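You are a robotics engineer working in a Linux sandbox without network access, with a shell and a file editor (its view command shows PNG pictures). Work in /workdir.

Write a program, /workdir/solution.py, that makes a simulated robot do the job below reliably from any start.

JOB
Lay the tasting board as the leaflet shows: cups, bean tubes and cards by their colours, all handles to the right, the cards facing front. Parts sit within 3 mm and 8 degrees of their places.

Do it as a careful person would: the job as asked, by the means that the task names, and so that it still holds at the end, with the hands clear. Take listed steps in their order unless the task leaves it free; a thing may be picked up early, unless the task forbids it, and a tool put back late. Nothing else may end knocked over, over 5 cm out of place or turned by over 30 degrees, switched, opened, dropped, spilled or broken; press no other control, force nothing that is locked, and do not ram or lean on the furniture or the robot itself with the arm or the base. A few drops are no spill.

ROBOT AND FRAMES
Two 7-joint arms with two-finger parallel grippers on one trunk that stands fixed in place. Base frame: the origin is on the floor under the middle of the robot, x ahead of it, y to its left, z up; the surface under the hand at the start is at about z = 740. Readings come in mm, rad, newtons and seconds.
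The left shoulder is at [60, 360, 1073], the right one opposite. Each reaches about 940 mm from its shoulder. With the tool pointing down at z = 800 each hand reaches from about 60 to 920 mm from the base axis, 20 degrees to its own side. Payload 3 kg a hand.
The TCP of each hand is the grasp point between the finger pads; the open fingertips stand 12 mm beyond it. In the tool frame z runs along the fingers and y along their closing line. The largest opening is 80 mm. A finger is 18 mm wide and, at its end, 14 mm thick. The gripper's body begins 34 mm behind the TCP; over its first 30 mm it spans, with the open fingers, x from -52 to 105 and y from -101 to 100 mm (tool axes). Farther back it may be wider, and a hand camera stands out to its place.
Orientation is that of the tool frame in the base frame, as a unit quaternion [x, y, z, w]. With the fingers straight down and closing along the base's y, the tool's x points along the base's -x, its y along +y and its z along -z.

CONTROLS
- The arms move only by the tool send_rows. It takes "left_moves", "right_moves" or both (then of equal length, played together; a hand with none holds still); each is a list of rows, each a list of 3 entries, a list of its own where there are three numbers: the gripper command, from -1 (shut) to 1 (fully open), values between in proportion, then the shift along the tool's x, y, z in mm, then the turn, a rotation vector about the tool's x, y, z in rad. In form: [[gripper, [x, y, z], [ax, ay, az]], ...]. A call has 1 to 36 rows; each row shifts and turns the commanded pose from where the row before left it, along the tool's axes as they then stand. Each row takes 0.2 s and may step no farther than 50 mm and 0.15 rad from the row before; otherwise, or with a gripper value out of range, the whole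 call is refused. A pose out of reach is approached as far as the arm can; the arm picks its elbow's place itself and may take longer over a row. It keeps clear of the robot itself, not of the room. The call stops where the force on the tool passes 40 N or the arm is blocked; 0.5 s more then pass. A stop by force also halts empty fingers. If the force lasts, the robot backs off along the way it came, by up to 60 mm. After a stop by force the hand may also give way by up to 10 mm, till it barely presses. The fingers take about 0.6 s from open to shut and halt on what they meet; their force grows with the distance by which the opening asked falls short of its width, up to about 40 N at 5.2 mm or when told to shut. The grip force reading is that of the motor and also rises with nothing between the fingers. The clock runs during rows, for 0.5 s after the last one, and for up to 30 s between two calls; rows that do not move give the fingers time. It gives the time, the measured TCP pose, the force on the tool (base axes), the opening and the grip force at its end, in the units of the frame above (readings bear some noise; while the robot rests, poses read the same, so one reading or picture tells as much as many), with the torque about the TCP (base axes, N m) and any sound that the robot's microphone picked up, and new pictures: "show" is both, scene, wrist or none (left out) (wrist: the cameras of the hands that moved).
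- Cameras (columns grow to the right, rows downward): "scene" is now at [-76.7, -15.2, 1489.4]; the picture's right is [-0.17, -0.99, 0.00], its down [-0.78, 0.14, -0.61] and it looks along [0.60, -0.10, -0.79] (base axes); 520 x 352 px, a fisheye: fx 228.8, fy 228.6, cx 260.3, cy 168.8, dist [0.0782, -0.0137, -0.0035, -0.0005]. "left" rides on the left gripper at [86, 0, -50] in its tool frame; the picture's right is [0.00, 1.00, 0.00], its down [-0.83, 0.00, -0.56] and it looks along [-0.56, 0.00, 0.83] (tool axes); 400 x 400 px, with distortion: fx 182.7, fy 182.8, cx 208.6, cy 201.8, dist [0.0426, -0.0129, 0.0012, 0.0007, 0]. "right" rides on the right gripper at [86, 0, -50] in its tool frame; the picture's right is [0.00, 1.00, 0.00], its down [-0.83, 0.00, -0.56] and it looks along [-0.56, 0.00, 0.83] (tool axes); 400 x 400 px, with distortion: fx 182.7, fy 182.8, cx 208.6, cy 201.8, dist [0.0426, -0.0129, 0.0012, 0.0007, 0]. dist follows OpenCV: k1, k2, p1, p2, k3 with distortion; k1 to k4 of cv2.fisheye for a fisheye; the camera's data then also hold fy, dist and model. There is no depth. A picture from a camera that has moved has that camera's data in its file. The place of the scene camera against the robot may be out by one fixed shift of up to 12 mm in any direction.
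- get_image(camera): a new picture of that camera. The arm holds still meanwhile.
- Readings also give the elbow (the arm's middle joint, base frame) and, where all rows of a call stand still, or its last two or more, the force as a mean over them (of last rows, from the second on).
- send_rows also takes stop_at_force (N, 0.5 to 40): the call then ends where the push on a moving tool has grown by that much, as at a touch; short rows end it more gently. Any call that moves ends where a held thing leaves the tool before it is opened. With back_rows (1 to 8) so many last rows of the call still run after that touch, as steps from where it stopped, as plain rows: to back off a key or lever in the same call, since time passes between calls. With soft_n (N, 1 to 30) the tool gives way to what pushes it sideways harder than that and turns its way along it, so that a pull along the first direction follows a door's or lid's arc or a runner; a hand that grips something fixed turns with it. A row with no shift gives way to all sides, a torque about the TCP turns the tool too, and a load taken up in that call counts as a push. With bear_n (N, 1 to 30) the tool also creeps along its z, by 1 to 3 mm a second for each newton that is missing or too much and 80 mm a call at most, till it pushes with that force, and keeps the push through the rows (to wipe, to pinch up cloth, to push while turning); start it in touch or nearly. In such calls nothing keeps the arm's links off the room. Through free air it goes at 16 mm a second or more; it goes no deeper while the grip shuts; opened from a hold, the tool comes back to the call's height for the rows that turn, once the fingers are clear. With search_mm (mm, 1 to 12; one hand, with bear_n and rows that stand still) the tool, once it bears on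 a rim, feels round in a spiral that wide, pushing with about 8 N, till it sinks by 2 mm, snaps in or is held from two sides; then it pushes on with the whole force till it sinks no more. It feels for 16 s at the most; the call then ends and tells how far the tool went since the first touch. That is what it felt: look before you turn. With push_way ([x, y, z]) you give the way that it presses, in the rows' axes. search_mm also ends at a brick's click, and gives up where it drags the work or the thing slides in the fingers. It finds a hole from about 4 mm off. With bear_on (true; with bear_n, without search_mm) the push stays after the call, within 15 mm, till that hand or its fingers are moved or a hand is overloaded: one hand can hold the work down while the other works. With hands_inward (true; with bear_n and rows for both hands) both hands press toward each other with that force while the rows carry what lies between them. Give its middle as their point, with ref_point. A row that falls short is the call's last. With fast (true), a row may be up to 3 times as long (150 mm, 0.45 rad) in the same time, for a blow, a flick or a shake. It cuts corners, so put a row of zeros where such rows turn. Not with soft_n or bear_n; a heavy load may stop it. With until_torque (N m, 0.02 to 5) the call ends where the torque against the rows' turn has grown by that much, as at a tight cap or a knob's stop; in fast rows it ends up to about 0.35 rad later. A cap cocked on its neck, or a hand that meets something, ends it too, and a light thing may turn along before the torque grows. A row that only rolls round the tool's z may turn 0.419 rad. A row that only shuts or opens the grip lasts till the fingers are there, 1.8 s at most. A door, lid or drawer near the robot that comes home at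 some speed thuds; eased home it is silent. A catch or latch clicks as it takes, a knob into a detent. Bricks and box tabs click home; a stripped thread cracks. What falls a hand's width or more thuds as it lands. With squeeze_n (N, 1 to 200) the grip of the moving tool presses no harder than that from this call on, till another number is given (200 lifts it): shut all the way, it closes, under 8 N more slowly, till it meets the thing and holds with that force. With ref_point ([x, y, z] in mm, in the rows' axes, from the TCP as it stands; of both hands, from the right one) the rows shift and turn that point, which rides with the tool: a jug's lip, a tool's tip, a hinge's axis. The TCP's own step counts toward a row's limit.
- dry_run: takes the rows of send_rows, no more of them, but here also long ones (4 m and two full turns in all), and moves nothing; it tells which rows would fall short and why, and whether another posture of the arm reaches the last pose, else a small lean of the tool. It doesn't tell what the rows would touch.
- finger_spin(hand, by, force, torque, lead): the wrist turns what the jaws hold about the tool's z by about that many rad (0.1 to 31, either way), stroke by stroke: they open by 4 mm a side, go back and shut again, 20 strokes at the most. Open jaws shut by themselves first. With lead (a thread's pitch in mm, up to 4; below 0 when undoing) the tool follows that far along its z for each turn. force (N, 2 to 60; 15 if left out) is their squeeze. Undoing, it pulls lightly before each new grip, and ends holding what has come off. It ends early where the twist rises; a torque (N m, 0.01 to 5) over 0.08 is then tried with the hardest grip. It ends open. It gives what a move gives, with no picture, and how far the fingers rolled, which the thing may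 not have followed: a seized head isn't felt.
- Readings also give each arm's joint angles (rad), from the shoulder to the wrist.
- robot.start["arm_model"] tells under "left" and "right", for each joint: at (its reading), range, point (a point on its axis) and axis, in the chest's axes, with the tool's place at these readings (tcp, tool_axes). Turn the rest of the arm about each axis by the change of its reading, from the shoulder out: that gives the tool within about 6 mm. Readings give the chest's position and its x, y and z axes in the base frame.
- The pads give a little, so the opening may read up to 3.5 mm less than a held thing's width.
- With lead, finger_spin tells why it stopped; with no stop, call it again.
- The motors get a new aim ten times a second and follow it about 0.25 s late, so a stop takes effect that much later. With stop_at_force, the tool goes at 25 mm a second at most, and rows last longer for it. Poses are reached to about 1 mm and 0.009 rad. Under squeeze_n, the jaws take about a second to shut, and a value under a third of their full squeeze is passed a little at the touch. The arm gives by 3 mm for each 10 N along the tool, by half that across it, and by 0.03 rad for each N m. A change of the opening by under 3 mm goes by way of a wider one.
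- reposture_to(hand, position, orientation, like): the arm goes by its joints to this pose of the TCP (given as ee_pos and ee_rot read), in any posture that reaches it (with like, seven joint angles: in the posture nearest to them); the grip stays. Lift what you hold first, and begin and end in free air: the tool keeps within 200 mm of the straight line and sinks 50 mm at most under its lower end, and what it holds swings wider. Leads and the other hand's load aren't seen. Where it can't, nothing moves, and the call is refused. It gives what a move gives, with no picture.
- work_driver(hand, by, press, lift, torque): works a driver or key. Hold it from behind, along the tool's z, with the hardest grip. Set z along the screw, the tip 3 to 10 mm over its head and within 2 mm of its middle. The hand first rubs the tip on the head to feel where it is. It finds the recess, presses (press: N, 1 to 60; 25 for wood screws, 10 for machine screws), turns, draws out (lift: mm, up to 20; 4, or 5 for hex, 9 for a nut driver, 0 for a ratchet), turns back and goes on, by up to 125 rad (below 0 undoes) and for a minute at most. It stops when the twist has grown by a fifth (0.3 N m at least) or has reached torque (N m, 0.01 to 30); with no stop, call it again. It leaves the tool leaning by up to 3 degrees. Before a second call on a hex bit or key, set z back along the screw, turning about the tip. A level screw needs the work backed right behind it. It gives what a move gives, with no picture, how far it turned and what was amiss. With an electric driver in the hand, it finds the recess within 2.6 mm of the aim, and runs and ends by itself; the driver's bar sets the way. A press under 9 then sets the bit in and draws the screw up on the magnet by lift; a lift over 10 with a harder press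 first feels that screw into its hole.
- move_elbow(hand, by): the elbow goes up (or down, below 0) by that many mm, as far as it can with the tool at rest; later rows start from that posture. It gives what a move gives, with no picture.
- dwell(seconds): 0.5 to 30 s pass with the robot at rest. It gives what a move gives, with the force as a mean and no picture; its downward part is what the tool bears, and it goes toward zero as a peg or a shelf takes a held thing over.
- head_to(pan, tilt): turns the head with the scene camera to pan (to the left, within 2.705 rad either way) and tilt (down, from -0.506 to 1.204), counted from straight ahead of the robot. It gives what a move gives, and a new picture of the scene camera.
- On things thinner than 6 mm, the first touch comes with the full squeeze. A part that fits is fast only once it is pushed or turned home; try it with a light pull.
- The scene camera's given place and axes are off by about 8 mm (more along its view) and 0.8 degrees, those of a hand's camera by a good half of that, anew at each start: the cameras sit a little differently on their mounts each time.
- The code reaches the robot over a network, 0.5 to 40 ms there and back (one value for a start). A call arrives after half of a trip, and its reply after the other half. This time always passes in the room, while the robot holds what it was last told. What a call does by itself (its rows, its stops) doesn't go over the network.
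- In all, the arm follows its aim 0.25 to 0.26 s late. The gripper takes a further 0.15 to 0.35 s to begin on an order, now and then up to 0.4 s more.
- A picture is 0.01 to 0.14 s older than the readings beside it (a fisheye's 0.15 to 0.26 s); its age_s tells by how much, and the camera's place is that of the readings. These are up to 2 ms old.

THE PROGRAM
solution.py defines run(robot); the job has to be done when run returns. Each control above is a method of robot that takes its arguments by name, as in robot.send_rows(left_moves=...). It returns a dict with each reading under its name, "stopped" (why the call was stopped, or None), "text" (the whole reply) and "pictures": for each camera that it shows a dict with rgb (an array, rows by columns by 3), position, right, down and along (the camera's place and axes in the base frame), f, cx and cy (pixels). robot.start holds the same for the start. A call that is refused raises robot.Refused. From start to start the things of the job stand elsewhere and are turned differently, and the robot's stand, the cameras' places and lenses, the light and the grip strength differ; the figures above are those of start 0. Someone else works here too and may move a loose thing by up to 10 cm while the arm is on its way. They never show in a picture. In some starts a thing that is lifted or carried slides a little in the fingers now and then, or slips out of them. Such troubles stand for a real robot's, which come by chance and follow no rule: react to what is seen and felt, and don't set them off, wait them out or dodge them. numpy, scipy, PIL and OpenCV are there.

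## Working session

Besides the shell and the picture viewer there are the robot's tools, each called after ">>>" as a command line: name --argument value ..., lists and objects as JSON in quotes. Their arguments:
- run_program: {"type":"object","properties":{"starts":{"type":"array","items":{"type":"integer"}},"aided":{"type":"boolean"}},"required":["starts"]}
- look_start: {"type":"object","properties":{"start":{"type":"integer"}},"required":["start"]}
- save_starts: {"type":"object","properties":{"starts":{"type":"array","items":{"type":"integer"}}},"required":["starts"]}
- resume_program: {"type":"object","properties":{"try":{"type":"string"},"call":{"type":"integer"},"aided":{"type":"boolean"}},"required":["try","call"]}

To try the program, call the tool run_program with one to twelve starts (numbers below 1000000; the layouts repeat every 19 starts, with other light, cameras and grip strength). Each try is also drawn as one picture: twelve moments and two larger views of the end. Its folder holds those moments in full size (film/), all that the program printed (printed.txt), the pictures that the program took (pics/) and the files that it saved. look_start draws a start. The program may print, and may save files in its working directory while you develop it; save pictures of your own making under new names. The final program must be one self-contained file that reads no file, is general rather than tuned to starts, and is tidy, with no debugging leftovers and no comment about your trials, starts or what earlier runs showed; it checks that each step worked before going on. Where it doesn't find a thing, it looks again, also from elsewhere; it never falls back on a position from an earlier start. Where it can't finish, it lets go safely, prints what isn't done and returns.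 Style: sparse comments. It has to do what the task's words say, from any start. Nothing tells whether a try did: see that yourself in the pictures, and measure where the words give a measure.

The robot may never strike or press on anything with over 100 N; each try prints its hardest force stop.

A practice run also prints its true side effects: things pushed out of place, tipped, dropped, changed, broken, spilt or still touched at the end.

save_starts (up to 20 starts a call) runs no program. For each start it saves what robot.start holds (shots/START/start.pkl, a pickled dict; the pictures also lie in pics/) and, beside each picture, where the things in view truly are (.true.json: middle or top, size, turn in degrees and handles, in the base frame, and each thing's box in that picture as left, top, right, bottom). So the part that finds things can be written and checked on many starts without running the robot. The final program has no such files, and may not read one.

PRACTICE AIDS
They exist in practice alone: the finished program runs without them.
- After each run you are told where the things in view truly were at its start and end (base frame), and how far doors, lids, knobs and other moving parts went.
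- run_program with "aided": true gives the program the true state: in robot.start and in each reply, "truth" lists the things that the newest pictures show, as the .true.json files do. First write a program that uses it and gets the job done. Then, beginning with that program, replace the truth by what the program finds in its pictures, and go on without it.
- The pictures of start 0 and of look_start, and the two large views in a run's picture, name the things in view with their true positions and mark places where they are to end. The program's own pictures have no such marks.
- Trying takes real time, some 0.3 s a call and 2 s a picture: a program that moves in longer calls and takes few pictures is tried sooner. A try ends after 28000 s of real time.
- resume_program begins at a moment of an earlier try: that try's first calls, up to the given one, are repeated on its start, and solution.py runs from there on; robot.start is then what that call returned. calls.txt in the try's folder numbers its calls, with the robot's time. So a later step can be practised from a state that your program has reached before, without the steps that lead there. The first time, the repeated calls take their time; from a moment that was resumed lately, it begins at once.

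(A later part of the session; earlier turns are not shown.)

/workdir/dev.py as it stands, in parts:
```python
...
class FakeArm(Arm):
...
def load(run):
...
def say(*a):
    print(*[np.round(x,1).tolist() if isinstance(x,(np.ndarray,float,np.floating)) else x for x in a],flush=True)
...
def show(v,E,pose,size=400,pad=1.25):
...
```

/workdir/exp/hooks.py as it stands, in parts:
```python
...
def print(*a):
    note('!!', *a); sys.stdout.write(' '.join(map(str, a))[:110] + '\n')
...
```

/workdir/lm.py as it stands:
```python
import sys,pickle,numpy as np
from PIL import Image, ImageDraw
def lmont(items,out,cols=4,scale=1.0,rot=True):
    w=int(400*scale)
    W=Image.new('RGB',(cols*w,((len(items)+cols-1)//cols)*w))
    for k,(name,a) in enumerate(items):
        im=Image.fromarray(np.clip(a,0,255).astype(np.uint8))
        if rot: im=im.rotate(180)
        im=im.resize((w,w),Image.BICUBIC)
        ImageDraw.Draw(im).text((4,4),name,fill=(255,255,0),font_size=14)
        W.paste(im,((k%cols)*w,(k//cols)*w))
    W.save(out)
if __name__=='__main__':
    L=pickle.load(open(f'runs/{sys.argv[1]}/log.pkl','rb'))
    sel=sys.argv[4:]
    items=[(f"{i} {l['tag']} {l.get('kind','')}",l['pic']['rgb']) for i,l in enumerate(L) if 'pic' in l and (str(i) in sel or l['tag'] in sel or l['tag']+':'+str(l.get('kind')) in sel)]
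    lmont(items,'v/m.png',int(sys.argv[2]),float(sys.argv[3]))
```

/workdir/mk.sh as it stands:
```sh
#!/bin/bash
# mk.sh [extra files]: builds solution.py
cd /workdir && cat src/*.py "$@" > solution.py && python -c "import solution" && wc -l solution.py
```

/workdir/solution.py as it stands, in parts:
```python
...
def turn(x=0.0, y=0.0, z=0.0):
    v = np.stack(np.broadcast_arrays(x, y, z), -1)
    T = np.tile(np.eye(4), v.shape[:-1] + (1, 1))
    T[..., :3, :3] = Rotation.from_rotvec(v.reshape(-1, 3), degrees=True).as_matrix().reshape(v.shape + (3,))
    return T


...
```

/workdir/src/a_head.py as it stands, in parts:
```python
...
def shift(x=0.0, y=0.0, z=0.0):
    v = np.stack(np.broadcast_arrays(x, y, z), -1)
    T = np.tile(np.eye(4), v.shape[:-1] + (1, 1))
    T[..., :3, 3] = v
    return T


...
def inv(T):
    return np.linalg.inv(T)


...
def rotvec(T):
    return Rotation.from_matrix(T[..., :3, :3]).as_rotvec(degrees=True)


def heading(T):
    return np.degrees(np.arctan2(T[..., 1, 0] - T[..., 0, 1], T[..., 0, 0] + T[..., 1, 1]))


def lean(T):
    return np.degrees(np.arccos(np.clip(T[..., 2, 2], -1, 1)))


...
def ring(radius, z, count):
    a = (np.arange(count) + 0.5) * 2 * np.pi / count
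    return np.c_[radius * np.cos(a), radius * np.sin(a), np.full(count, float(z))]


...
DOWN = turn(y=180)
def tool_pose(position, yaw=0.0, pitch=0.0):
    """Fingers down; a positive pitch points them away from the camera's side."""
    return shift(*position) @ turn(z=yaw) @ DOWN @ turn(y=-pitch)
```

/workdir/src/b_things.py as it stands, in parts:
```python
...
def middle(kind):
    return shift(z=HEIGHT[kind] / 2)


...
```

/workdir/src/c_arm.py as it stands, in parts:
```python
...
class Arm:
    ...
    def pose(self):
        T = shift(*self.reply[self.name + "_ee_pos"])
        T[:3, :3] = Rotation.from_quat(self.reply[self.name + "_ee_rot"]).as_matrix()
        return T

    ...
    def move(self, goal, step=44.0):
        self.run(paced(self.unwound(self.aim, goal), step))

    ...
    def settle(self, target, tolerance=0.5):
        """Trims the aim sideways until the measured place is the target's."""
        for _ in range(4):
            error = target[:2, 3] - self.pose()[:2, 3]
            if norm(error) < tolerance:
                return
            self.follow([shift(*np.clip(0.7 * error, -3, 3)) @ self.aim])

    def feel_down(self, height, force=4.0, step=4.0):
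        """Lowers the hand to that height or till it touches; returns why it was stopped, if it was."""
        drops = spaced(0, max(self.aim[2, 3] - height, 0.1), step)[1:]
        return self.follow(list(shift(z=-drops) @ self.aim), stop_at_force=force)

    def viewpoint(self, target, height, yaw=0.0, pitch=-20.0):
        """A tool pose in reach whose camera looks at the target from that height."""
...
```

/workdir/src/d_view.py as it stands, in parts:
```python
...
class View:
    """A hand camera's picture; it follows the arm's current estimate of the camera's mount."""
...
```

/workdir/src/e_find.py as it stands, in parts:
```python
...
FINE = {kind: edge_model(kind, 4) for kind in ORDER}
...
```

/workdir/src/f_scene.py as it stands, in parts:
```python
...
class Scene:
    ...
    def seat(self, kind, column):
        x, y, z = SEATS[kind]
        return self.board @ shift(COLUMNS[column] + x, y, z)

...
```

```bash
cd /workdir; wc -l runs/014_start0/trace.txt; head -230 runs/014_start0/trace.txt | cut -c1-170
```

```text
965 runs/014_start0/trace.txt
   board fit 10 97 [-0.0, 4.5]
board [592.0, -51.5, 763.8] -89.3
  search red card [(114, 590, -315, 749, 0)] 2 s
  search green card [(104, 710, -316, 747, 0)] 2 s
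  search blue card [(94, 470, -315, 748, 0)] 1 s
  search red tube [(88, 700, -394, 748, 0)] 0 s
  search green tube [(103, 490, -394, 748, 0)] 0 s
  search blue tube [(103, 595, -394, 748, 0)] 0 s
  search red cup [(98, 676, 349, 748, 0)] 2 s
  search green cup [(100, 474, 380, 748, 0)] 2 s
  search blue cup [(92, 566, 376, 748, 0)] 2 s
  search dish [(89, 813, 344, 740, 0)] 0 s
  search glass [(91, 436, 153, 740, 0), (90, 622, 220, 748, 0), (75, 697, 260, 747, 0)] 27 s
  measure 38 glass 71 [698.7, 259.5, 743.4] d [4.3, 0.0]
  search spoon [(104, 595, -453, 757, 0), (61, 717, -460, 746, 0), (46, 706, -206, 757, 0), (46, 628, -191, 759, 0), (39, 595, -456, 740, 0)] 6 s
  measure 43 spoon 87 [713.9, -457.8, 753.6] d [8.0, 7.0]
  measure 48 spoon 27 [704.4, -204.0, 756.8] d [2.9, 0.9]
  measure 53 spoon 46 [629.7, -191.1, 757.8] d [1.9, 0.4]
  measure 58 spoon 36 [597.8, -458.1, 740.9] d [4.0, 4.1]
== plan red card right contact [0.0, 0.0, 56.0] tilt 0.0 0.0 cost 2.4 seat shun 0 took 0.2 real 232
   sight 59 red card m 129 d [0.8, 0.8]
   down -0.2 [0.8, 0.5, 0.6] 
   sight 60 red card m 129 d [0.3, 0.8]
   load 61 m [113, 106, 106, 106, 106] d [0.0, 0.0, 0.0] 0.0 w 59.3
   board fit 1 100 [-0.6, 0.4]
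   down 3.7 [0.3, 0.4, 0.5] stopped in row 11 (right hand)
   sight 62 red card m 103 d [0.7, 0.2]
== plan green card right contact [0.0, 0.0, 56.0] tilt 15.0 15.0 cost 1.9 seat shun 0 took 0.2 real 266
   sight 63 green card m 108 d [0.4, 0.2]
   down 0.5 [0.1, -0.1, -0.5] 
   sight 64 green card m 124 d [0.3, 0.6]
   load 65 m [116, 116, 116, 116, 116] d [-0.1, 0.1, -1.4] 1.3 w 58.9
   board fit 1 93 [-0.5, 0.3]
   down 3.8 [0.3, 0.2, 0.8] stopped in row 11 (right hand)
   sight 66 green card m 101 d [0.5, 0.4]
== plan blue card right contact [0.0, 0.0, 56.0] tilt 15.0 15.0 cost 1.4 seat shun 0 took 0.2 real 297
   sight 67 blue card m 116 d [0.1, 0.0]
   down 1.2 [1.3, 0.3, 0.6] 
   sight 68 blue card m 111 d [0.3, 0.1]
   load 69 m [103, 98, 98, 96, 98] d [0.0, 0.0, 0.0] 0.0 w 59.4
   board fit 1 82 [0.1, 0.4]
   down 3.1 [0.2, -0.4, 0.7] stopped in row 11 (right hand)
   sight 70 blue card m 99 d [0.4, 0.6]
== plan red tube right contact [0.0, 0.0, 64.0] tilt 0.0 0.0 cost 1.7 seat shun 0 took 0.3 real 330
   sight 71 red tube m 76 d [0.5, 0.0]
   down -0.7 [-0.8, -0.7, 0.2] 
   sight 72 red tube m 79 d [0.1, 0.0]
!! the right hand holds nothing
!! the right arm stopped: stopped in row 19 (right hand): the held thing left the tool; the commanded pose is now the measured one
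  measure 77 green card 46 [673.8, -22.5, 750.3] d [0.8, 0.2]
  measure 77 blue card 58 [675.5, -130.9, 750.3] d [1.1, 0.2]
  measure 77 red tube -2 [652.6, -209.9, 852.5] d [2.9, 0.0]
  search red tube [(81, 671, -284, 748, 0)] 0 s
  search spoon [(96, 726, -411, 750, 10), (53, 629, -192, 759, 0), (46, 595, -321, 759, 0), (46, 600, -30, 761, 0), (45, 623, -255, 760, 0)] 2 s
== plan red tube right contact [0.0, 0.0, 64.0] tilt 0.0 0.0 cost 1.3 seat shun 0 took 2.0 real 366
   sight 78 red tube m 68 d [0.2, 0.0]
   down -1.7 [0.9, -0.6, 0.0] 
   sight 79 red tube m 77 d [0.3, 0.0]
   load 80 m [51, 52, 52, 52, 52] d [0.0, 0.0, 0.0] 0.0 w 20.5
   board fit 1 70 [-0.6, 0.5]
   down 3.5 [-0.2, -0.2, 0.3] stopped in row 13 (right hand)
   sight 81 red tube m 64 d [1.3, 0.0]
== plan green tube right contact [0.0, 0.0, 64.0] tilt 0.0 0.0 cost 1.2 seat shun 0 took 0.3 real 398
   sight 82 green tube m 90 d [0.6, 0.0]
   down -0.7 [-0.1, 0.0, -0.4] 
   sight 83 green tube m 82 d [0.2, 0.0]
!! the right hand holds nothing
!! the right arm stopped: stopped in row 13 (right hand): the held thing left the tool; the commanded pose is now the measured one
  measure 88 blue card 95 [675.8, -130.8, 749.7] d [0.7, 0.3]
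  measure 88 green tube 9 [543.1, -222.8, 774.9] d [4.4, 0.0]
  search green tube [(93, 548, -285, 775, 89)] 1 s
== plan green tube right contact [0.0, 0.0, 64.0] tilt 50.0 40.0 cost 5.7 seat shun 0 took 1.3 real 427
   sight 89 green tube m 97 d [0.6, 2.2]
   down 0.2 [0.2, -0.3, 1.0] 
   sight 90 green tube m 93 d [0.4, 0.2]
   load 91 m [79, 80, 79, 79, 80] d [-1.3, -0.0, 1.0] 0.3 w 20.5
   board fit 1 61 [-0.6, 0.5]
   down 3.3 [-0.1, 0.2, 0.4] stopped in row 13 (right hand)
   sight 92 green tube m 74 d [0.4, 0.0]
== plan blue tube right contact [0.0, 0.0, 64.0] tilt 0.0 0.0 cost 0.8 seat shun 0 took 0.3 real 459
   sight 93 blue tube m 85 d [0.5, 0.0]
   down -2.5 [-0.5, -0.1, -0.4] 
!! something is in the way at the blue tube
  measure 98 blue tube 103 [595.1, -394.2, 748.0] d [0.4, 0.0]
  measure 98 spoon 90 [727.9, -410.0, 748.4] d [2.8, 2.6]
  measure 98 spoon 124 [713.1, -453.6, 756.5] d [5.1, 6.2]
  measure 98 spoon 98 [595.6, -453.4, 756.4] d [0.6, 0.7]
== plan blue tube right contact [0.0, 0.0, 64.0] tilt 0.0 0.0 cost 0.8 seat shun 1 took 0.5 real 481
   sight 99 blue tube m 90 d [0.3, 0.0]
   down -3.5 [-0.4, 0.7, -0.9] 
!! something is in the way at the blue tube
  measure 104 blue tube 102 [595.2, -394.1, 748.0] d [0.4, 0.0]
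  measure 104 spoon 88 [727.6, -409.0, 749.0] d [1.2, 1.4]
  measure 104 spoon 124 [713.2, -453.6, 756.5] d [0.1, 0.0]
  measure 104 spoon 93 [595.2, -453.3, 756.5] d [0.4, 0.0]
== plan blue tube right contact [0.0, 0.0, 64.0] tilt 0.0 0.0 cost 0.8 seat shun 2 took 0.5 real 502
   sight 105 blue tube m 91 d [0.1, 0.0]
   down -3.2 [-0.5, -0.3, 0.0] 
!! something is in the way at the blue tube
  measure 110 blue tube 103 [595.2, -394.2, 748.1] d [0.1, 0.0]
  measure 110 spoon 87 [727.8, -409.0, 748.9] d [0.3, 0.3]
  measure 110 spoon 124 [713.1, -453.7, 756.9] d [0.4, 0.1]
  measure 110 spoon 99 [595.3, -453.4, 756.8] d [0.3, 0.0]
== plan blue tube right contact [0.0, 0.0, 64.0] tilt 0.0 0.0 cost 0.9 seat shun 3 took 0.8 real 521
   sight 111 blue tube m 88 d [0.3, 0.0]
   down -4.6 [-0.1, 0.5, 0.0] 
!! something is in the way at the blue tube
  measure 116 blue tube 103 [595.3, -394.2, 748.0] d [0.3, 0.0]
  measure 116 spoon 87 [728.3, -409.0, 748.7] d [0.5, 0.2]
  measure 116 spoon 122 [713.3, -453.7, 756.5] d [0.4, 0.0]
  measure 116 spoon 94 [595.6, -453.5, 756.4] d [0.5, 0.2]
== plan blue tube right contact [0.0, 0.0, 64.0] tilt 0.0 0.0 cost 0.9 seat shun 4 took 0.7 real 542
   sight 117 blue tube m 102 d [0.1, 0.0]
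   down -5.1 [-0.1, -0.2, -0.6] 
!! something is in the way at the blue tube
  measure 122 blue tube 102 [595.2, -394.2, 748.0] d [0.1, 0.0]
  measure 122 spoon 86 [728.2, -409.1, 748.6] d [0.2, 0.1]
  measure 122 spoon 115 [713.2, -453.6, 756.7] d [0.3, 0.0]
  measure 122 spoon 94 [595.3, -453.5, 756.8] d [0.5, 0.0]
== plan blue tube right contact [0.0, 0.0, 64.0] tilt 0.0 0.0 cost 0.9 seat shun 5 took 0.6 real 565
   sight 123 blue tube m 87 d [0.1, 0.0]
   down -5.5 [-0.1, -0.7, -0.5] 
!! something is in the way at the blue tube
  measure 128 blue tube 104 [595.2, -394.4, 748.1] d [0.3, 0.0]
  measure 128 spoon 84 [728.2, -409.6, 748.4] d [0.6, 1.0]
  measure 128 spoon 121 [713.0, -453.8, 756.7] d [0.2, 0.0]
  measure 128 spoon 99 [595.2, -453.6, 756.6] d [0.2, 0.1]
== plan blue tube right contact [0.0, 0.0, 64.0] tilt 0.0 0.0 cost 0.9 seat shun 6 took 0.6 real 588
   sight 129 blue tube m 94 d [0.2, 0.0]
   down -5.6 [0.1, 0.4, 0.5] 
!! something is in the way at the blue tube
  measure 134 blue tube 103 [595.1, -394.2, 748.1] d [0.2, 0.0]
  measure 134 spoon 87 [728.3, -409.1, 748.6] d [0.6, 1.3]
  measure 134 spoon 121 [713.0, -453.6, 757.0] d [0.4, 0.0]
  measure 134 spoon 102 [595.2, -453.4, 756.8] d [0.3, 0.1]
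== plan blue tube right contact [0.0, 0.0, 64.0] tilt 0.0 0.0 cost 1.0 seat shun 7 took 0.7 real 614
   sight 135 blue tube m 96 d [0.5, 0.0]
   down -6.7 [0.5, -0.6, -0.4] 
!! something is in the way at the blue tube
  measure 140 blue tube 104 [595.1, -394.3, 748.1] d [0.4, 0.0]
  measure 140 spoon 89 [728.4, -408.8, 748.1] d [0.6, 0.5]
  measure 140 spoon 120 [713.2, -453.7, 756.6] d [0.5, 0.0]
  measure 140 spoon 104 [595.3, -453.4, 756.9] d [0.1, 0.1]
== plan blue tube right contact [0.0, 0.0, 64.0] tilt 0.0 0.0 cost 1.1 seat shun 8 took 0.7 real 639
   sight 141 blue tube m 83 d [0.0, 0.0]
   down -6.6 [0.0, -0.5, 0.0] 
!! something is in the way at the blue tube
  measure 146 blue tube 103 [595.0, -394.3, 748.4] d [0.3, 0.0]
  measure 146 spoon 87 [728.0, -409.2, 748.6] d [0.7, 0.0]
  measure 146 spoon 122 [713.0, -453.6, 756.8] d [0.3, 0.0]
  measure 146 spoon 102 [594.8, -453.5, 757.1] d [0.5, 0.2]
== plan blue tube right contact [0.0, 0.0, 73.0] tilt 0.0 0.0 cost 1.1 seat shun 9 took 0.6 real 665
   sight 147 blue tube m 91 d [0.4, 0.0]
   down -5.9 [0.3, -0.2, 0.1] 
!! something is in the way at the blue tube
  measure 152 blue tube 103 [595.2, -394.3, 748.2] d [0.5, 0.0]
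  measure 152 spoon 82 [728.1, -408.9, 748.6] d [0.3, 0.5]
  measure 152 spoon 122 [712.8, -453.7, 756.8] d [0.2, 0.0]
  measure 152 spoon 100 [594.9, -453.6, 756.7] d [0.4, 0.1]
== plan glass left contact [0.0, 0.0, 56.0] tilt 0.0 0.0 cost 0.4 seat shun 10 took 0.5 real 684
   sight 153 glass m 88 d [0.6, 0.0]
   down -0.8 [-0.1, -0.1, -0.2] 
   sight 154 glass m 95 d [0.4, 0.0]
   load 155 m [127, 127, 67, 128, 76] d [0.0, 0.0, 0.0] 0.0 w 44.5
   board fit 1 64 [-0.5, 0.4]
   down 3.6 [0.1, -0.3, -0.7] stopped in row 9 (left hand): 
   sight 156 glass m 85 d [2.0, 0.0]
== plan glass left contact [0.0, 0.0, 56.0] tilt 0.0 0.0 cost 0.9 seat shun 10 took 0.3 real 710
   sight 157 glass m 110 d [0.4, 0.0]
   down -0.7 [-0.1, -0.5, 0.9] 
   sight 158 glass m 91 d [0.2, 0.0]
   load 159 m [93, 93, 91, 91, 93] d [0.0, 0.0, 0.0] 0.0 w 44.9
   board fit 1 64 [-0.2, 0.4]
   down 3.3 [0.2, -0.2, 1.1] stopped in row 9 (left hand): 
   sight 160 glass m 109 d [0.9, 0.0]
== plan glass left contact [0.0, 0.0, 56.0] tilt 0.0 0.0 cost 1.6 seat shun 10 took 0.3 real 737
   sight 161 glass m 91 d [0.8, 0.0]
   down -1.1 [0.2, 0.5, -0.7] 
   sight 162 glass m 23 d [1.9, 0.0]
!! the glass is not where it should be
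  measure 167 red card 56 [671.6, 86.7, 750.9] d [1.3, 0.7]
  measure 167 red cup 98 [676.1, 349.1, 748.0] d [0.5, 0.6]
  measure 167 blue cup 96 [565.9, 376.2, 747.9] d [0.5, 1.0]
  measure 167 glass 72 [698.8, 259.6, 744.6] d [1.4, 0.0]
  measure 167 glass 145 [620.0, 107.0, 754.2] d [2.1, 0.0]
== plan glass left contact [0.0, 0.0, 56.0] tilt 0.0 0.0 cost 1.6 seat shun 10 took 0.8 real 758
   sight 168 glass m 95 d [0.3, 0.0]
   down -1.3 [1.2, -0.6, -0.1] 
   sight 169 glass m 32 d [8.3, 0.0]
!! the glass is not where it should be
  measure 174 red card 58 [671.5, 87.0, 751.0] d [0.3, 0.2]
  measure 174 red cup 99 [676.2, 349.3, 747.7] d [0.4, 0.0]
  measure 174 blue cup 98 [565.9, 376.4, 747.6] d [0.4, 0.4]
  measure 174 glass 73 [699.2, 259.6, 744.4] d [0.6, 0.0]
  measure 174 glass 146 [620.1, 107.1, 754.3] d [0.1, 0.0]
== plan glass left contact [0.0, 0.0, 56.0] tilt 0.0 0.0 cost 1.6 seat shun 10 took 0.8 real 780
   sight 175 glass m 92 d [0.7, 0.0]
   down -2.0 [0.6, -0.2, 0.1] 
   sight 176 glass m 24 d [1.6, 0.0]
!! the glass is not where it should be
  measure 181 red card 56 [671.5, 87.5, 751.9] d [1.0, 0.0]
  measure 181 red cup 97 [676.1, 349.1, 747.9] d [0.3, 0.9]
  measure 181 blue cup 94 [565.9, 376.4, 747.6] d [0.1, 0.5]
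  measure 181 glass 74 [698.8, 259.5, 744.3] d [0.4, 0.0]
  measure 181 glass 149 [620.2, 107.3, 754.6] d [0.4, 0.0]
== plan glass left contact [0.0, 0.0, 56.0] tilt 0.0 0.0 cost 1.6 seat shun 10 took 0.9 real 798
   sight 182 glass m 93 d [0.5, 0.0]
   down -2.1 [0.3, 0.6, 0.9] 
   sight 183 glass m 26 d [0.9, 0.0]
!! the glass is not where it should be
  measure 188 red card 56 [671.4, 87.5, 751.7] d [0.2, 0.2]
  measure 188 red cup 100 [676.2, 349.4, 747.7] d [0.3, 0.9]
  measure 188 blue cup 97 [565.9, 376.5, 747.6] d [0.1, 0.1]
  measure 188 glass 76 [698.9, 259.6, 744.6] d [0.5, 0.0]
  measure 188 glass 148 [620.1, 107.1, 754.5] d [0.2, 0.0]
== plan glass left contact [0.0, 0.0, 56.0] tilt 0.0 0.0 cost 1.6 seat shun 10 took 0.8 real 816
   sight 189 glass m 96 d [0.5, 0.0]
   down -2.3 [-0.6, -0.5, -0.2] 
   sight 190 glass m 36 d [8.8, 0.0]
!! the glass is not where it should be
  measure 195 red card 55 [671.6, 87.4, 751.5] d [0.3, 0.0]
  measure 195 red cup 99 [676.2, 349.3, 747.6] d [0.1, 0.2]
  measure 195 blue cup 97 [566.0, 376.3, 747.8] d [0.3, 0.1]
  measure 195 glass 79 [699.1, 259.5, 744.3] d [0.7, 0.0]
  measure 195 glass 145 [620.1, 107.1, 754.5] d [0.0, 0.0]
== plan glass left contact [0.0, 0.0, 56.0] tilt 0.0 0.0 cost 1.6 seat shun 10 took 1.1 real 836
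   sight 196 glass m 99 d [0.6, 0.0]
   down -3.1 [0.7, 0.5, 0.8] 
!! something is in the way at the glass
  measure 201 red card 56 [671.4, 87.2, 751.5] d [0.2, 0.4]
```

```bash
cd /workdir && ls runs/014_start0 runs/014_start0/film | head -40; du -sh runs/014_start0 runs/014_start3; df -h . | tail -1; sed -n 215,250p runs/014_start0/calls.txt | cut -c1-260
```

```text
runs/014_start0:
calls.txt
film
film.png
log.pkl
pics
printed.txt
solution.py
trace.txt

runs/014_start0/film:
00_0s.png
01_83s.png
02_175s.png
03_353s.png
04_544s.png
05_925s.png
06_1143s.png
07_1565s.png
08_1926s.png
09_2626s.png
10_3071s.png
11_3431s.png
529M	runs/014_start0
687M	runs/014_start3
/dev/vda        252G  3.2G   78G   4% /
215 330.9 s send_rows
216 331.6 s send_rows
217 332.3 s send_rows
218 333.0 s send_rows
219 333.8 s send_rows
220 336.5 s send_rows
221 336.5 s get_image
222 338.1 s send_rows
223 339.8 s send_rows
224 344.9 s send_rows
225 344.9 s get_image
226 346.0 s send_rows
227 347.1 s send_rows
228 347.8 s send_rows
229 348.5 s send_rows
230 349.2 s send_rows
231 350.0 s send_rows
232 353.2 s send_rows
233 354.7 s send_rows
234 356.6 s send_rows
235 358.2 s send_rows
236 360.1 s send_rows
237 360.1 s get_image
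238 360.3 s dry_run
239 363.6 s send_rows
240 363.7 s get_image
241 365.0 s send_rows
242 365.8 s send_rows
243 368.5 s send_rows
244 368.5 s get_image
245 370.1 s send_rows
246 371.8 s send_rows
247 375.0 s send_rows
248 376.5 s send_rows
249 378.4 s send_rows
250 379.9 s send_rows
```

```bash
cd /workdir && grep -n "down" runs/014_start0/trace.txt | awk '{print $1,$3}' | tr '\n' ' ' | cut -c1-2500; echo; grep -n "down" runs/014_start3/trace.txt | awk '{print $1,$3}' | tr '\n' ' '| cut -c1-2500; grep real runs/014_start0/trace.txt | tail -1;  grep real runs/014_start3/trace.txt | tail -1
```

```text
22: -0.2 26: 3.7 30: 0.5 34: 3.8 38: 1.2 42: 3.1 46: -0.7 57: -1.7 61: 3.5 65: -0.7 74: 0.2 78: 3.3 82: -2.5 90: -3.5 98: -3.2 106: -4.6 114: -5.1 122: -5.5 130: -5.6 138: -6.7 146: -6.6 154: -5.9 162: -0.8 166: 3.6 170: -0.7 174: 3.3 178: -1.1 188: -1.3 198: -2.0 208: -2.1 218: -2.3 228: -3.1 237: -4.3 246: -3.9 255: -4.1 264: -4.2 273: -4.6 280: -4.1 287: -4.2 306: -3.7 313: -4.7 338: -2.8 346: -1.8 350: 3.1 354: 2.1 358: 3.4 362: 0.1 366: 4.2 376: -5.4 386: -4.8 396: -4.8 406: -4.9 416: -5.4 426: -5.8 436: -5.6 446: -5.5 456: -5.1 473: 2.4 495: 6.4 503: 11.1 511: 17.2 624: -0.0 628: 4.0 646: -1.6 650: 16.5 652: 16.5 653: 16.0 654: 17.1 656: 17.1 658: 16.5 659: 16.2 660: 17.0 662: 18.1 664: 20.5 665: 21.3 666: 4.0 672: 0.8 676: 3.5 715: 5.9 721: 5.9 727: 11.9 738: 17.2 797: 0.4 801: 2.6 805: 0.4 809: 16.2 811: 6.9 816: 0.5 820: 10.8 822: 15.1 823: 15.3 824: 15.3 826: 13.6 828: 13.2 829: 14.0 830: 11.2 832: 13.7 834: 12.6 835: 12.6 836: 5.0 840: 1.8 919: 4.8 925: 11.1 

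18: -0.5 22: 15.9 24: 16.5 25: 16.5 26: 16.9 28: 16.5 30: 16.5 31: 16.6 32: 16.5 34: 16.6 36: 16.7 37: 16.6 38: 16.5 40: 16.3 42: 16.6 43: 24.5 44:!! red 56: 1.5 60: 5.4 64: 1.0 68: 17.8 70: 17.7 71: 16.2 72: 17.5 74: 17.7 76: 15.9 77: 17.5 78: 17.4 80: 17.6 82: 17.4 83: 17.7 84: 17.7 86: 17.9 88: 17.5 89: 24.3 90:!! green 98: 0.3 102: 17.5 104: 16.1 105: 16.0 106: 16.2 108: 16.2 110: 15.9 111: 16.0 112: 16.5 114: 17.9 116: 17.6 117: 18.2 118: 17.9 120: 17.9 122: 17.8 123: 25.7 124:!! green 134: -0.8 144: -1.3 156: -1.9 166: -1.5 170: 14.9 172: 17.0 173: 17.2 174: 17.5 176: 17.5 178: 16.6 179: 17.8 180: 16.9 182: 16.8 184: 16.0 185: 28.5 186: 28.3 188: 16.9 190: 15.3 191: 24.5 192:!! green 206: 2.7 210: 17.1 212: 17.0 213: 17.3 214: 17.2 216: 17.3 218: 17.0 219: 17.3 220: 17.2 222: 17.3 224: 17.1 225: 17.4 226: 17.3 228: 17.4 230: 16.9 231: 24.1 232:!! green 256: -2.1 270: -2.0 284: -3.8 294: -4.7 303: -4.7 312: -5.2 321: -5.0 330: -2.7 339: -0.3 343: 19.0 345: 18.9 346: 18.9 347: 19.0 349: 19.3 351: 18.9 352: 18.8 353: 18.9 355: 18.6 357: 19.1 358: 19.0 359: 18.5 361: 18.9 363: 18.8 364: 26.7 365:!! blue 374: -0.3 384: -0.8 388: 18.0 390: 17.9 391: 17.9 392: 17.9 394: 18.0 396: 4.2 408: 0.4 412: 3.5 423: -0.9 427: 4.3 431: -0.5 435: 3.4 439: -4.4 453: -5.5 463: -5.9 473: -5.7 483: -5.8 493: -7.1 503: -6.2 513: -8.2 523: -8.1 533: -3.4 549: -1.1 553: 3.1 557: -0.7 561: 1.5 565: -0.8 569: 11.3 571: 12.0 572: 10.4 573: 14.7 575: 16.9 577: 9.2 578: 10.9 579: 11.5 581: 9.8 583: 12.7 584: 13.8 585: 12.7 587: 18.1 589: 9.1 590: 2.0 591:!! dish 596: 0.3 600: 2.9 604: 0.3 608: 14.8 610: 14.8 611: 14.8 612: 14.5 614: 14.2 616: 14.4 617: 14.5 618: 14.3 620: 4.7 624: -0.4 628: 3.6 632: 1.5 636: 3.2 648: -1.3 652: 4.6 671: -0.4 675: 24.0 689: 0.6 693: 16.3 695: 16.8 696: 16.6 697: 16.5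 699: 16.6 701: 16.0 702: 16.2 703: 16.1 705: 16.2 707: 14.8 708: 15.4 709: 16.4 711: 16.1 713: 15.9 714: 11.9 715:!! green 725: 1.2 729: 3.1 747: 1.7 751: 2.4 765: -0.3 769: 13.0 771: 14.8 772: 14.9 773: 14.8 775: 15.0 777: 15.4 778: 15.2 779: 15.2 781: 15.3 783: 15.3 784: 15.0 785: 14.7 787: 15.1 789: 14.9 790: 31.2 791:!! red 818: 0.2 822: 5.8 839: 23.4 852: 9.9 865: 18.8 878: 6.4 891: 11.3 904: 7.3 917: 11.2 930: 5.6 943: 11.4 956: 5.9 969: 11.2 982: 6.3 995: 7.6 1008: 11.9 1021: 11.9 1034: 7.0 1047: 7.8 1060: 12.1 1073: 11.5 1103: -0.7 1107: 15.6 1109: 15.8 1110: 15.4 1111: 17.1 1113: 16.1 1115: 3.1 1132: -0.5 1136: 1.7 1155: 8.2 1180: 12.7 1193: 9.3 1206: 11.8 1219: 7.0 1236: 1.7 1
real 2895
real 4458
```

```bash
cd /workdir && rm -rf runs/014_start0/pics runs/014_start3/pics && cat > exp/drift.py <<'E'

import pickle
def run(robot):
    arm = Arm(robot, 'left'); REC = []
    old = robot.send_rows
    class R:
        Refused = robot.Refused
        def send_rows(s, **k):
            r = old(**k); REC.append((k, {a: b for a, b in r.items() if a != 'pictures'})); return r
    arm.robot = R()
    def rep(tag):
        e = arm.pose() @ inv(arm.aim)
        print(tag, (arm.pose() - arm.aim)[:3, 3].round(1), rotvec(e).round(2))
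    for cycle in range(3):
        for k, t in enumerate(np.r_[ring(85, 0, 4), [[0, 0, 0]]] + (600, 300, 740)):
            arm.move(arm.viewpoint(t, 300, 0, -24))
            if k in (0, 4): rep('view')
        T = tool_pose((600, 300, 950), 30, 0)
        arm.move(T); rep('over')
        arm.move(shift(z=-40) @ T, step=25); rep('lower')
        arm.settle(T); rep('settle')
        arm.feel_down(880); rep('feel')
        arm.let = arm.move(T, step=8); rep('up')
    pickle.dump((robot.start['left_ee_pos'], robot.start['left_ee_rot'], REC), open('rec.pkl', 'wb'))
E
./mk.sh exp/drift.py
```

```text
1509 solution.py
```

>>> run_program --starts '[0]' --aided true

```text
start 0: the program ran to its end; ended at 55 s after 28 calls; force stops 0; side effects: none; picture: runs/015_start0/film.png
truly, at the start (base frame, mm): tasting board middle [592.0, -52.0, 752.0], turned -89.0 degrees; red origin card middle [590.0, -316.0, 779.0], turned -90.0 degrees; red bean tube middle [700.0, -395.0, 791.0], turned -90.0 degrees; small water glass middle [622.0, 220.0, 784.0], turned 174.0 degrees; red tasting cup middle [683.0, 354.0, 774.0], turned 35.0 degrees; tasting spoon middle [477.0, -454.0, 759.0], turned 0.0 degrees; green origin card middle [710.0, -316.0, 779.0], turned -90.0 degrees; green bean tube middle [490.0, -395.0, 791.0], turned -90.0 degrees; small water glass middle [698.0, 260.0, 784.0], turned -35.0 degrees; green tasting cup middle [471.0, 371.0, 774.0], turned -108.0 degrees; tasting spoon middle [595.0, -454.0, 759.0], turned 0.0 degrees; blue origin card middle [470.0, -316.0, 779.0], turned -90.0 degrees; blue bean tube middle [595.0, -395.0, 791.0], turned -90.0 degrees; small water glass middle [436.0, 152.0, 776.0], turned -162.0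 degrees; blue tasting cup middle [570.0, 368.0, 774.0], turned -58.0 degrees; tasting spoon middle [713.0, -454.0, 759.0], turned 0.0 degrees
truly, at the end (base frame, mm): tasting board middle [592.0, -52.0, 752.0], turned -89.0 degrees; red origin card middle [590.0, -316.0, 779.0], turned -90.0 degrees; red bean tube middle [700.0, -395.0, 791.0], turned -90.0 degrees; small water glass middle [622.0, 220.0, 784.0], turned 174.0 degrees; red tasting cup middle [683.0, 354.0, 774.0], turned 35.0 degrees; tasting spoon middle [477.0, -454.0, 759.0], turned 0.0 degrees; green origin card middle [710.0, -316.0, 779.0], turned -90.0 degrees; green bean tube middle [490.0, -395.0, 791.0], turned -90.0 degrees; small water glass middle [698.0, 260.0, 784.0], turned -35.0 degrees; green tasting cup middle [471.0, 371.0, 774.0], turned -108.0 degrees; tasting spoon middle [595.0, -454.0, 759.0], turned 0.0 degrees; blue origin card middle [470.0, -316.0, 779.0], turned -90.0 degrees; blue bean tube middle [595.0, -395.0, 791.0], turned -90.0 degrees; small water glass middle [436.0, 152.0, 776.0], turned -162.0 degrees; blue tasting cup middle [570.0, 368.0, 774.0], turned -58.0 degrees; tasting spoon middle [713.0, -454.0, 759.0], turned 0.0 degrees
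view [-0.1 -0.1  0.3] [-0.02  0.01 -0.11]
view [ 0.  -0.6  0.4] [-0.02  0.01 -0.11]
over [ 0.  -0.6  0.1] [0.22 0.06 0.13]
lower [-0.1 -0.3 -0.4] [0.08 0.14 0.13]
settle [-0.1 -0.3 -0.4] [0.08 0.14 0.13]
feel [ 0.4 -0.4 -0.5] [0.08 0.14 0.13]
up [ 0.2 -0.5 -0.2] [0.22 0.06 0.13]
view [ 0.  -0.6 -0.2] [-0.02  0.01 -0.11]
view [-1.1 -0.3 -0.2] [-0.02 -0.1  -0.11]
over [-0.1 -1.3  0.1] [-0.11 -0.03 -0.2 ]
lower [-0.2 -0.2  0.4] [-0.14  0.08 -0.2 ]
settle [-0.2 -0.2  0.4] [-0.14  0.08 -0.2 ]
feel [-0.2 -0.5 -0.7] [-0.14  0.08 -0.2 ]
up [-0.1 -1.3  0. ] [-0.14  0.08 -0.2 ]
view [-0.4 -1.1 -0.4] [0.02 0.01 0.11]
view [-0.3 -1.3 -0. ] [0.02 0.01 0.11]
over [-0.6 -0.9  0.5] [-0.14  0.08 -0.09]
lower [-0.1 -0.8 -0.5] [-0.14  0.08 -0.09]
settle [-0.2 -0.2 -0.5] [-0.14  0.08 -0.09]
feel [-0.2 -1.  -0.5] [-0.14  0.08 -0.09]
up [-0.4  0.5  0. ] [-0.14  0.08 -0.09]
```

```bash
cd /workdir && cat > /tmp/a.py <<'E'
import pickle,sys; sys.path.insert(0,'/workdir')
from solution import *
p,q,REC=pickle.load(open('runs/015_start0/rec.pkl','rb'))
print(p,q); print(REC[3][1]['text'][:1500]); print(REC[3][0]['left_moves'][:3])
for nt,nr in ((9,9),(1,9),(1,3),(2,3),(2,4),(1,4),(0,3),(1,2)):
    T=shift(*p); T[:3,:3]=Rotation.from_quat(q).as_matrix(); E=[]
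    for k,r in REC:
        for g,s,a in k['left_moves']:
            T=T@shift(*np.round(s,nt))@turn(*np.degrees(np.round(a,nr)))
        E.append(np.array(r['left_ee_pos'])-T[:3,3])
    E=np.array(E); print(nt,nr,E.mean(0).round(2),E.std(0).round(2),E[-5:].mean(0).round(2))
E
python /tmp/a.py; sed -n 1,75p runs/014_start3/trace.txt | cut -c1-150
```

```text
[597.4, 175.3, 1083.0] [0.0, 1.0, 0.0, 0.0]
clock: 7.5
left_ee_pos: [664.3, 239.2, 959.5]
left_ee_rot: [0.001, 0.978, 0.001, -0.208]
left_force: [-0.5, -1.1, 0.7]
left_moment: [-0.01, 0.01, -0.04]
left_width: 80.3
left_finger_force: 0.2
left_joint angles: [0.129, 0.576, 0.059, 1.489, 0.042, 1.491, 0.171]
left_elbow: [299.8, 324.2, 1292.9]
right_ee_pos: [472.1, -277.0, 1052.9]
right_ee_rot: [0.0, 1.0, 0.0, 0.0]
right_force: [0.4, -0.1, 0.1]
right_moment: [0.03, -0.02, 0.01]
right_width: 80.2
right_finger_force: 0.0
right_joint angles: [0.101, -0.367, 0.093, 2.505, 0.038, 1.002, 0.168]
right_elbow: [24.4, -356.2, 1396.4]
left joints allow a turn about the tool's z of: [4.363, -2.094]
chest position: [-0.1, 0.0, 1073.2]
chest axes: [[1.0, 0.0, 0.0], [0.0, 1.0, 0.0], [0.0, 0.0, 1.0]]
head pan, tilt: [-0.173, 0.911]
[[1.0, [-12.20173466262365, 0.0, -5.432562282323488], [-2.5220336433242045e-17, 2.220045416995162e-17, 1.186523541550069e-16]], [1.0, [-24.403469325247187, 2.842170943040401e-14, -10.865124564646976], [-5.4818947900267915e-33, 2.220045416995162e-17, -3.280040982759043e-33]], [1.0, [-36.60520398787071, -2.842170943040401e-14, -16.297686846970464], [-5.4818947900267915e-33, 2.220045416995162e-17, -3.2800409827590435e-33]]]
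9 9 [-0.13 -0.63 -0.18] [0.28 0.43 0.38] [-0.29 -0.46 -0.2 ]
1 9 [-0.   -0.21  0.1 ] [0.25 0.42 0.32] [-0.    0.23  0.25]
1 3 [ 0.05 -0.21 -0.  ] [0.25 0.42 0.32] [0.04 0.23 0.09]
2 3 [-0.07 -0.6  -0.32] [0.28 0.43 0.41] [-0.23 -0.41 -0.44]
2 4 [-0.12 -0.6  -0.21] [0.27 0.43 0.38] [-0.27 -0.41 -0.26]
1 4 [-0.   -0.21  0.11] [0.25 0.42 0.32] [-0.01  0.23  0.26]
0 3 [-6.87 -1.01 -2.22] [3.77 0.79 2.07] [-12.39   0.17  -5.16]
1 2 [-0.38  0.25  0.07] [0.41 0.64 0.32] [-0.78  1.13  0.24]
   board fit 10 97 [-0.7, -0.3]
board [591.3, 111.7, 764.0] -92.5
  search red card [(135, 575, -170, 748, 0)] 2 s
  search green card [(127, 695, -163, 748, 0), (41, 527, 121, 761, 0)] 2 s
  search blue card [(112, 455, -177, 749, 0)] 1 s
  search red tube [(94, 690, -243, 748, 0)] 0 s
  search green tube [(112, 480, -255, 748, 0)] 0 s
  search blue tube [(109, 585, -249, 748, 0)] 0 s
  search red cup [(97, 658, 503, 748, 0)] 2 s
  search green cup [(105, 474, 498, 748, 0)] 2 s
  search blue cup [(98, 566, 500, 748, 0)] 2 s
  search dish [(101, 813, 448, 740, 0)] 0 s
  search glass [(113, 429, 254, 740, 0), (93, 695, 377, 748, 0), (87, 438, 383, 748, 0)] 2 s
  search spoon [(92, 708, -301, 756, 0), (83, 589, -308, 757, 0), (73, 471, -314, 757, 0), (52, 705, -126, 739, 0), (51, 706, -304, 737, 0), (49, 770,
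  measure 38 spoon 82 [470.2, -314.8, 756.1] d [1.1, 0.2]
== plan red card left contact [0.0, 0.0, 56.0] tilt 0.0 0.0 cost 2.8 seat shun 0 took 0.2 real 161
   sight 39 red card m 137 d [0.3, 0.3]
   down -0.5 [0.0, 0.5, 0.3] 
   sight 40 red card m 134 d [0.3, 0.1]
   load 41 m [108, 85, 85, 84, 85] d [-0.9, 0.0, 0.6] 3.6 w 59.3
   board fit 1 81 [-0.8, -0.3]
   down 15.9 [0.7, -0.2, 0.4] stopped in row 6 (left hand): 
   load 42 m [110, 106, 106, 106, 106] d [0.0, 0.0, 0.0] 0.0 w 59.3
   down 16.5 [0.1, -0.2, -0.6] stopped in row 5 (left hand): 
   down 16.5 [-0.6, 0.4, -0.1] stopped in row 5 (left hand): 
   down 16.9 [0.7, 0.2, -0.3] stopped in row 5 (left hand): 
   load 43 m [112, 111, 111, 110, 111] d [0.0, 0.0, 0.0] 0.0 w 59.3
   down 16.5 [0.1, 0.1, -0.8] stopped in row 5 (left hand): 
   load 44 m [109, 107, 108, 107, 107] d [0.0, 0.0, 0.0] 0.0 w 59.3
   down 16.5 [-0.1, -0.5, -0.3] stopped in row 6 (left hand): 
   down 16.6 [-0.8, 0.3, -1.3] stopped in row 4 (left hand): 
   down 16.5 [0.7, 1.1, 0.3] stopped in row 5 (left hand): 
   load 45 m [103, 99, 99, 97, 99] d [0.0, 0.0, 0.0] 0.0 w 59.3
   down 16.6 [0.6, 0.4, 0.8] stopped in row 5 (left hand): 
   load 46 m [97, 86, 86, 86, 86] d [0.0, 0.0, 0.0] 0.0 w 59.3
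   down 16.7 [-0.4, 0.8, 0.0] stopped in row 6 (left hand): 
   down 16.6 [0.6, -0.5, 1.1] stopped in row 4 (left hand): 
   down 16.5 [0.1, 0.8, -0.7] stopped in row 5 (left hand): 
   load 47 m [108, 106, 108, 106, 108] d [0.0, 0.0, 0.0] 0.0 w 59.3
   down 16.3 [-0.4, -0.4, -0.2] stopped in row 5 (left hand): 
   load 48 m [99, 93, 93, 93, 93] d [0.0, 0.0, 0.0] 0.0 w 59.3
   down 16.6 [0.3, -0.3, -0.1] stopped in row 5 (left hand): 
   down 24.5 [0.0, -0.1, -0.3] stopped in row 7 (left hand): 
!! the red card does not go down
  measure 53 red card 112 [573.2, -168.2, 749.6] d [10.6, 0.5]
  measure 53 green card 159 [695.3, -163.2, 747.6] d [0.2, 0.2]
  measure 53 blue card 126 [455.4, -177.4, 749.1] d [0.2, 0.3]
  measure 53 red tube 92 [689.4, -242.5, 748.7] d [0.9, 0.0]
  measure 53 green tube 106 [480.2, -254.8, 748.2] d [0.5, 0.0]
  measure 53 blue tube 97 [585.0, -248.7, 748.2] d [0.3, 0.0]
  measure 53 spoon 75 [470.7, -314.9, 756.1] d [0.5, 1.1]
  measure 53 spoon 74 [589.1, -308.2, 755.6] d [1.6, 1.5]
  measure 53 spoon 82 [706.3, -300.6, 756.8] d [1.4, 0.4]
== plan red card right contact [0.0, 0.0, 56.0] tilt 45.2 45.0 cost 5.5 seat shun 4 took 6.2 real 322
   sight 54 red card m 80 d [0.4, 0.6]
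   down 1.5 [0.5, 1.2, -0.2] 
   sight 55 red card m 95 d [0.3, 0.0]
   load 56 m [72, 56, 59, 56, 58] d [2.2, -1.1, 1.2] 2.9 w 59.1
   board fit 1 61 [-0.5, 0.0]
   down 5.4 [-0.7, 0.5, 0.6] stopped in row 11 (right hand)
   sight 57 red card m 52 d [0.7, 1.0]
== plan green card right contact [0.0, 0.0, 56.0] tilt 0.0 0.0 cost 3.4 seat shun 4 took 0.2 real 353
   sight 58 green card m 142 d [0.2, 0.1]
   down 1.0 [0.7, -0.1, 0.1] 
   sight 59 green card m 141 d [0.3, 1.1]
   load 60 m [127, 96, 96, 96, 96] d [-0.6, -0.0, -0.9] 3.6 w 59.0
   board fit 1 75 [-0.1, -0.2]
   down 17.8 [-0.2, -0.3, 0.4] stopped in row 6 (right hand):
   load 61 m [105, 98, 99, 92, 99] d [0.0, 0.0, 0.0] 0.0 w 59.0
   down 17.7 [0.0, 0.3, 0.1] stopped in row 5 (right hand):
   down 16.2 [0.5, 0.6, 1.2] stopped in row 6 (right hand):
   down 17.5 [-0.1, 1.2, 1.1] stopped in row 5 (right hand):
   load 62 m [123, 114, 114, 114, 114] d [0.0, 0.0, 0.0] 0.0 w 59.0
   down 17.7 [1.0, 0.4, 0.5] stopped in row 4 (right hand):
   load 63 m [129, 128, 128, 128, 129] d [0.0, 0.0, 0.0] 0.0 w 59.0
```

```bash
cd /workdir && cat >> dev.py <<'E'
def hload(run):
    L=pickle.load(open(f'runs/{run}/log.pkl','rb'))
    arms={n:FakeArm(n) for n in('left','right')}
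    b=[l for l in L if l['tag']=='board'][0]
    for n in arms: arms[n].mount=b['mounts'][n]; arms[n].white=b['white'][n]
    class Lz(dict):
        def __missing__(l,k):
            a=arms[l['hand']]; a.l=l; l['view']=View(l['pic'],a); return l['view']
    L=[Lz(l) for l in L]
    sc=Scene(); sc.board=b['board']
    for l in L:
        if l['tag']=='map': sc.fixtures,sc.inside,sc.bare,sc.open=l['maps']; sc.inside=sc.inside.astype(float)
    return L,arms,sc
def tr(l,word):
    return [(t['name'],t['centre'],t['yaw'],t['tilt']) for t in l['truth'] or [] if word in t['name']]
E
cat > /tmp/a.py <<'E'
import sys; sys.path.insert(0,'/workdir')
from dev import *
L,arms,sc=hload('014_start3')
say(sc.seat('card','red')[:3,3], heading(sc.board))
it=[]
for i in (39,40,41,42,43,44,45,46,47,48):
    l=L[i]; 
    P=l['tool']@l['held'] if l['load'] else None
    say(i,l['tag'],l['tool'][:3,3],heading(l['tool']@DOWN),180-lean(l['tool']),tr(l,'red origin'), *((P[:3,3],(P@middle('card'))[:3,3],heading(P),lean(P)) if P is not None else ()))
    if i in(41,42,48): it+=[(str(i),l['pic']['rgb']),(str(i),show(l['view'],FINE['card'],P,pad=1.6))]
lmont(it,'v/m.png',2,1.2)
E
python /tmp/a.py
```

```text
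[679.2, 244.0, 750.0] -92.5
39 take [575.3, -169.7, 876.3] 3.6 0.1 [('red origin card', [575.0, -171.0, 779.0], -87.0, 0)]
40 take [574.1, -170.4, 806.2] 3.6 0.1 [('red origin card', [575.0, -171.0, 779.0], -87.0, 0)]
41 put [679.0, 244.9, 833.9] -1.9 0.1 [('red origin card', [680.0, 245.0, 807.0], -92.0, 0)] [679.4, 244.9, 775.9] [679.4, 244.9, 806.9] -92.1 0.1
42 put [678.7, 244.7, 834.1] -5.7 0.5 [('red origin card', [680.0, 245.0, 807.0], -96.0, 1)] [679.5, 244.6, 775.5] [679.5, 244.6, 806.5] -92.3 0.1
43 put [677.9, 245.3, 834.1] -5.8 0.5 [('red origin card', [679.0, 245.0, 807.0], -96.0, 1)] [678.7, 245.1, 775.5] [678.7, 245.2, 806.5] -92.5 0.2
44 put [678.3, 245.3, 833.9] -5.8 0.5 [('red origin card', [680.0, 245.0, 807.0], -96.0, 1)] [679.1, 245.1, 775.3] [679.1, 245.2, 806.3] -92.5 0.2
45 put [677.2, 241.7, 834.1] -5.8 0.6 [('red origin card', [678.0, 242.0, 807.0], -96.0, 1)] [677.9, 241.6, 775.5] [677.9, 241.6, 806.5] -92.5 0.0
46 put [677.9, 244.9, 834.2] -5.8 0.6 [('red origin card', [679.0, 245.0, 807.0], -96.0, 1)] [678.6, 244.8, 775.6] [678.6, 244.8, 806.6] -92.5 0.0
47 put [675.9, 244.1, 835.3] -5.8 0.6 [('red origin card', [677.0, 244.0, 808.0], -96.0, 1)] [676.6, 244.0, 776.7] [676.6, 244.0, 807.7] -92.5 0.0
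48 put [678.6, 247.7, 834.9] -5.8 0.6 [('red origin card', [680.0, 248.0, 808.0], -96.0, 1)] [679.3, 247.6, 776.3] [679.3, 247.6, 807.3] -92.5 0.0
```

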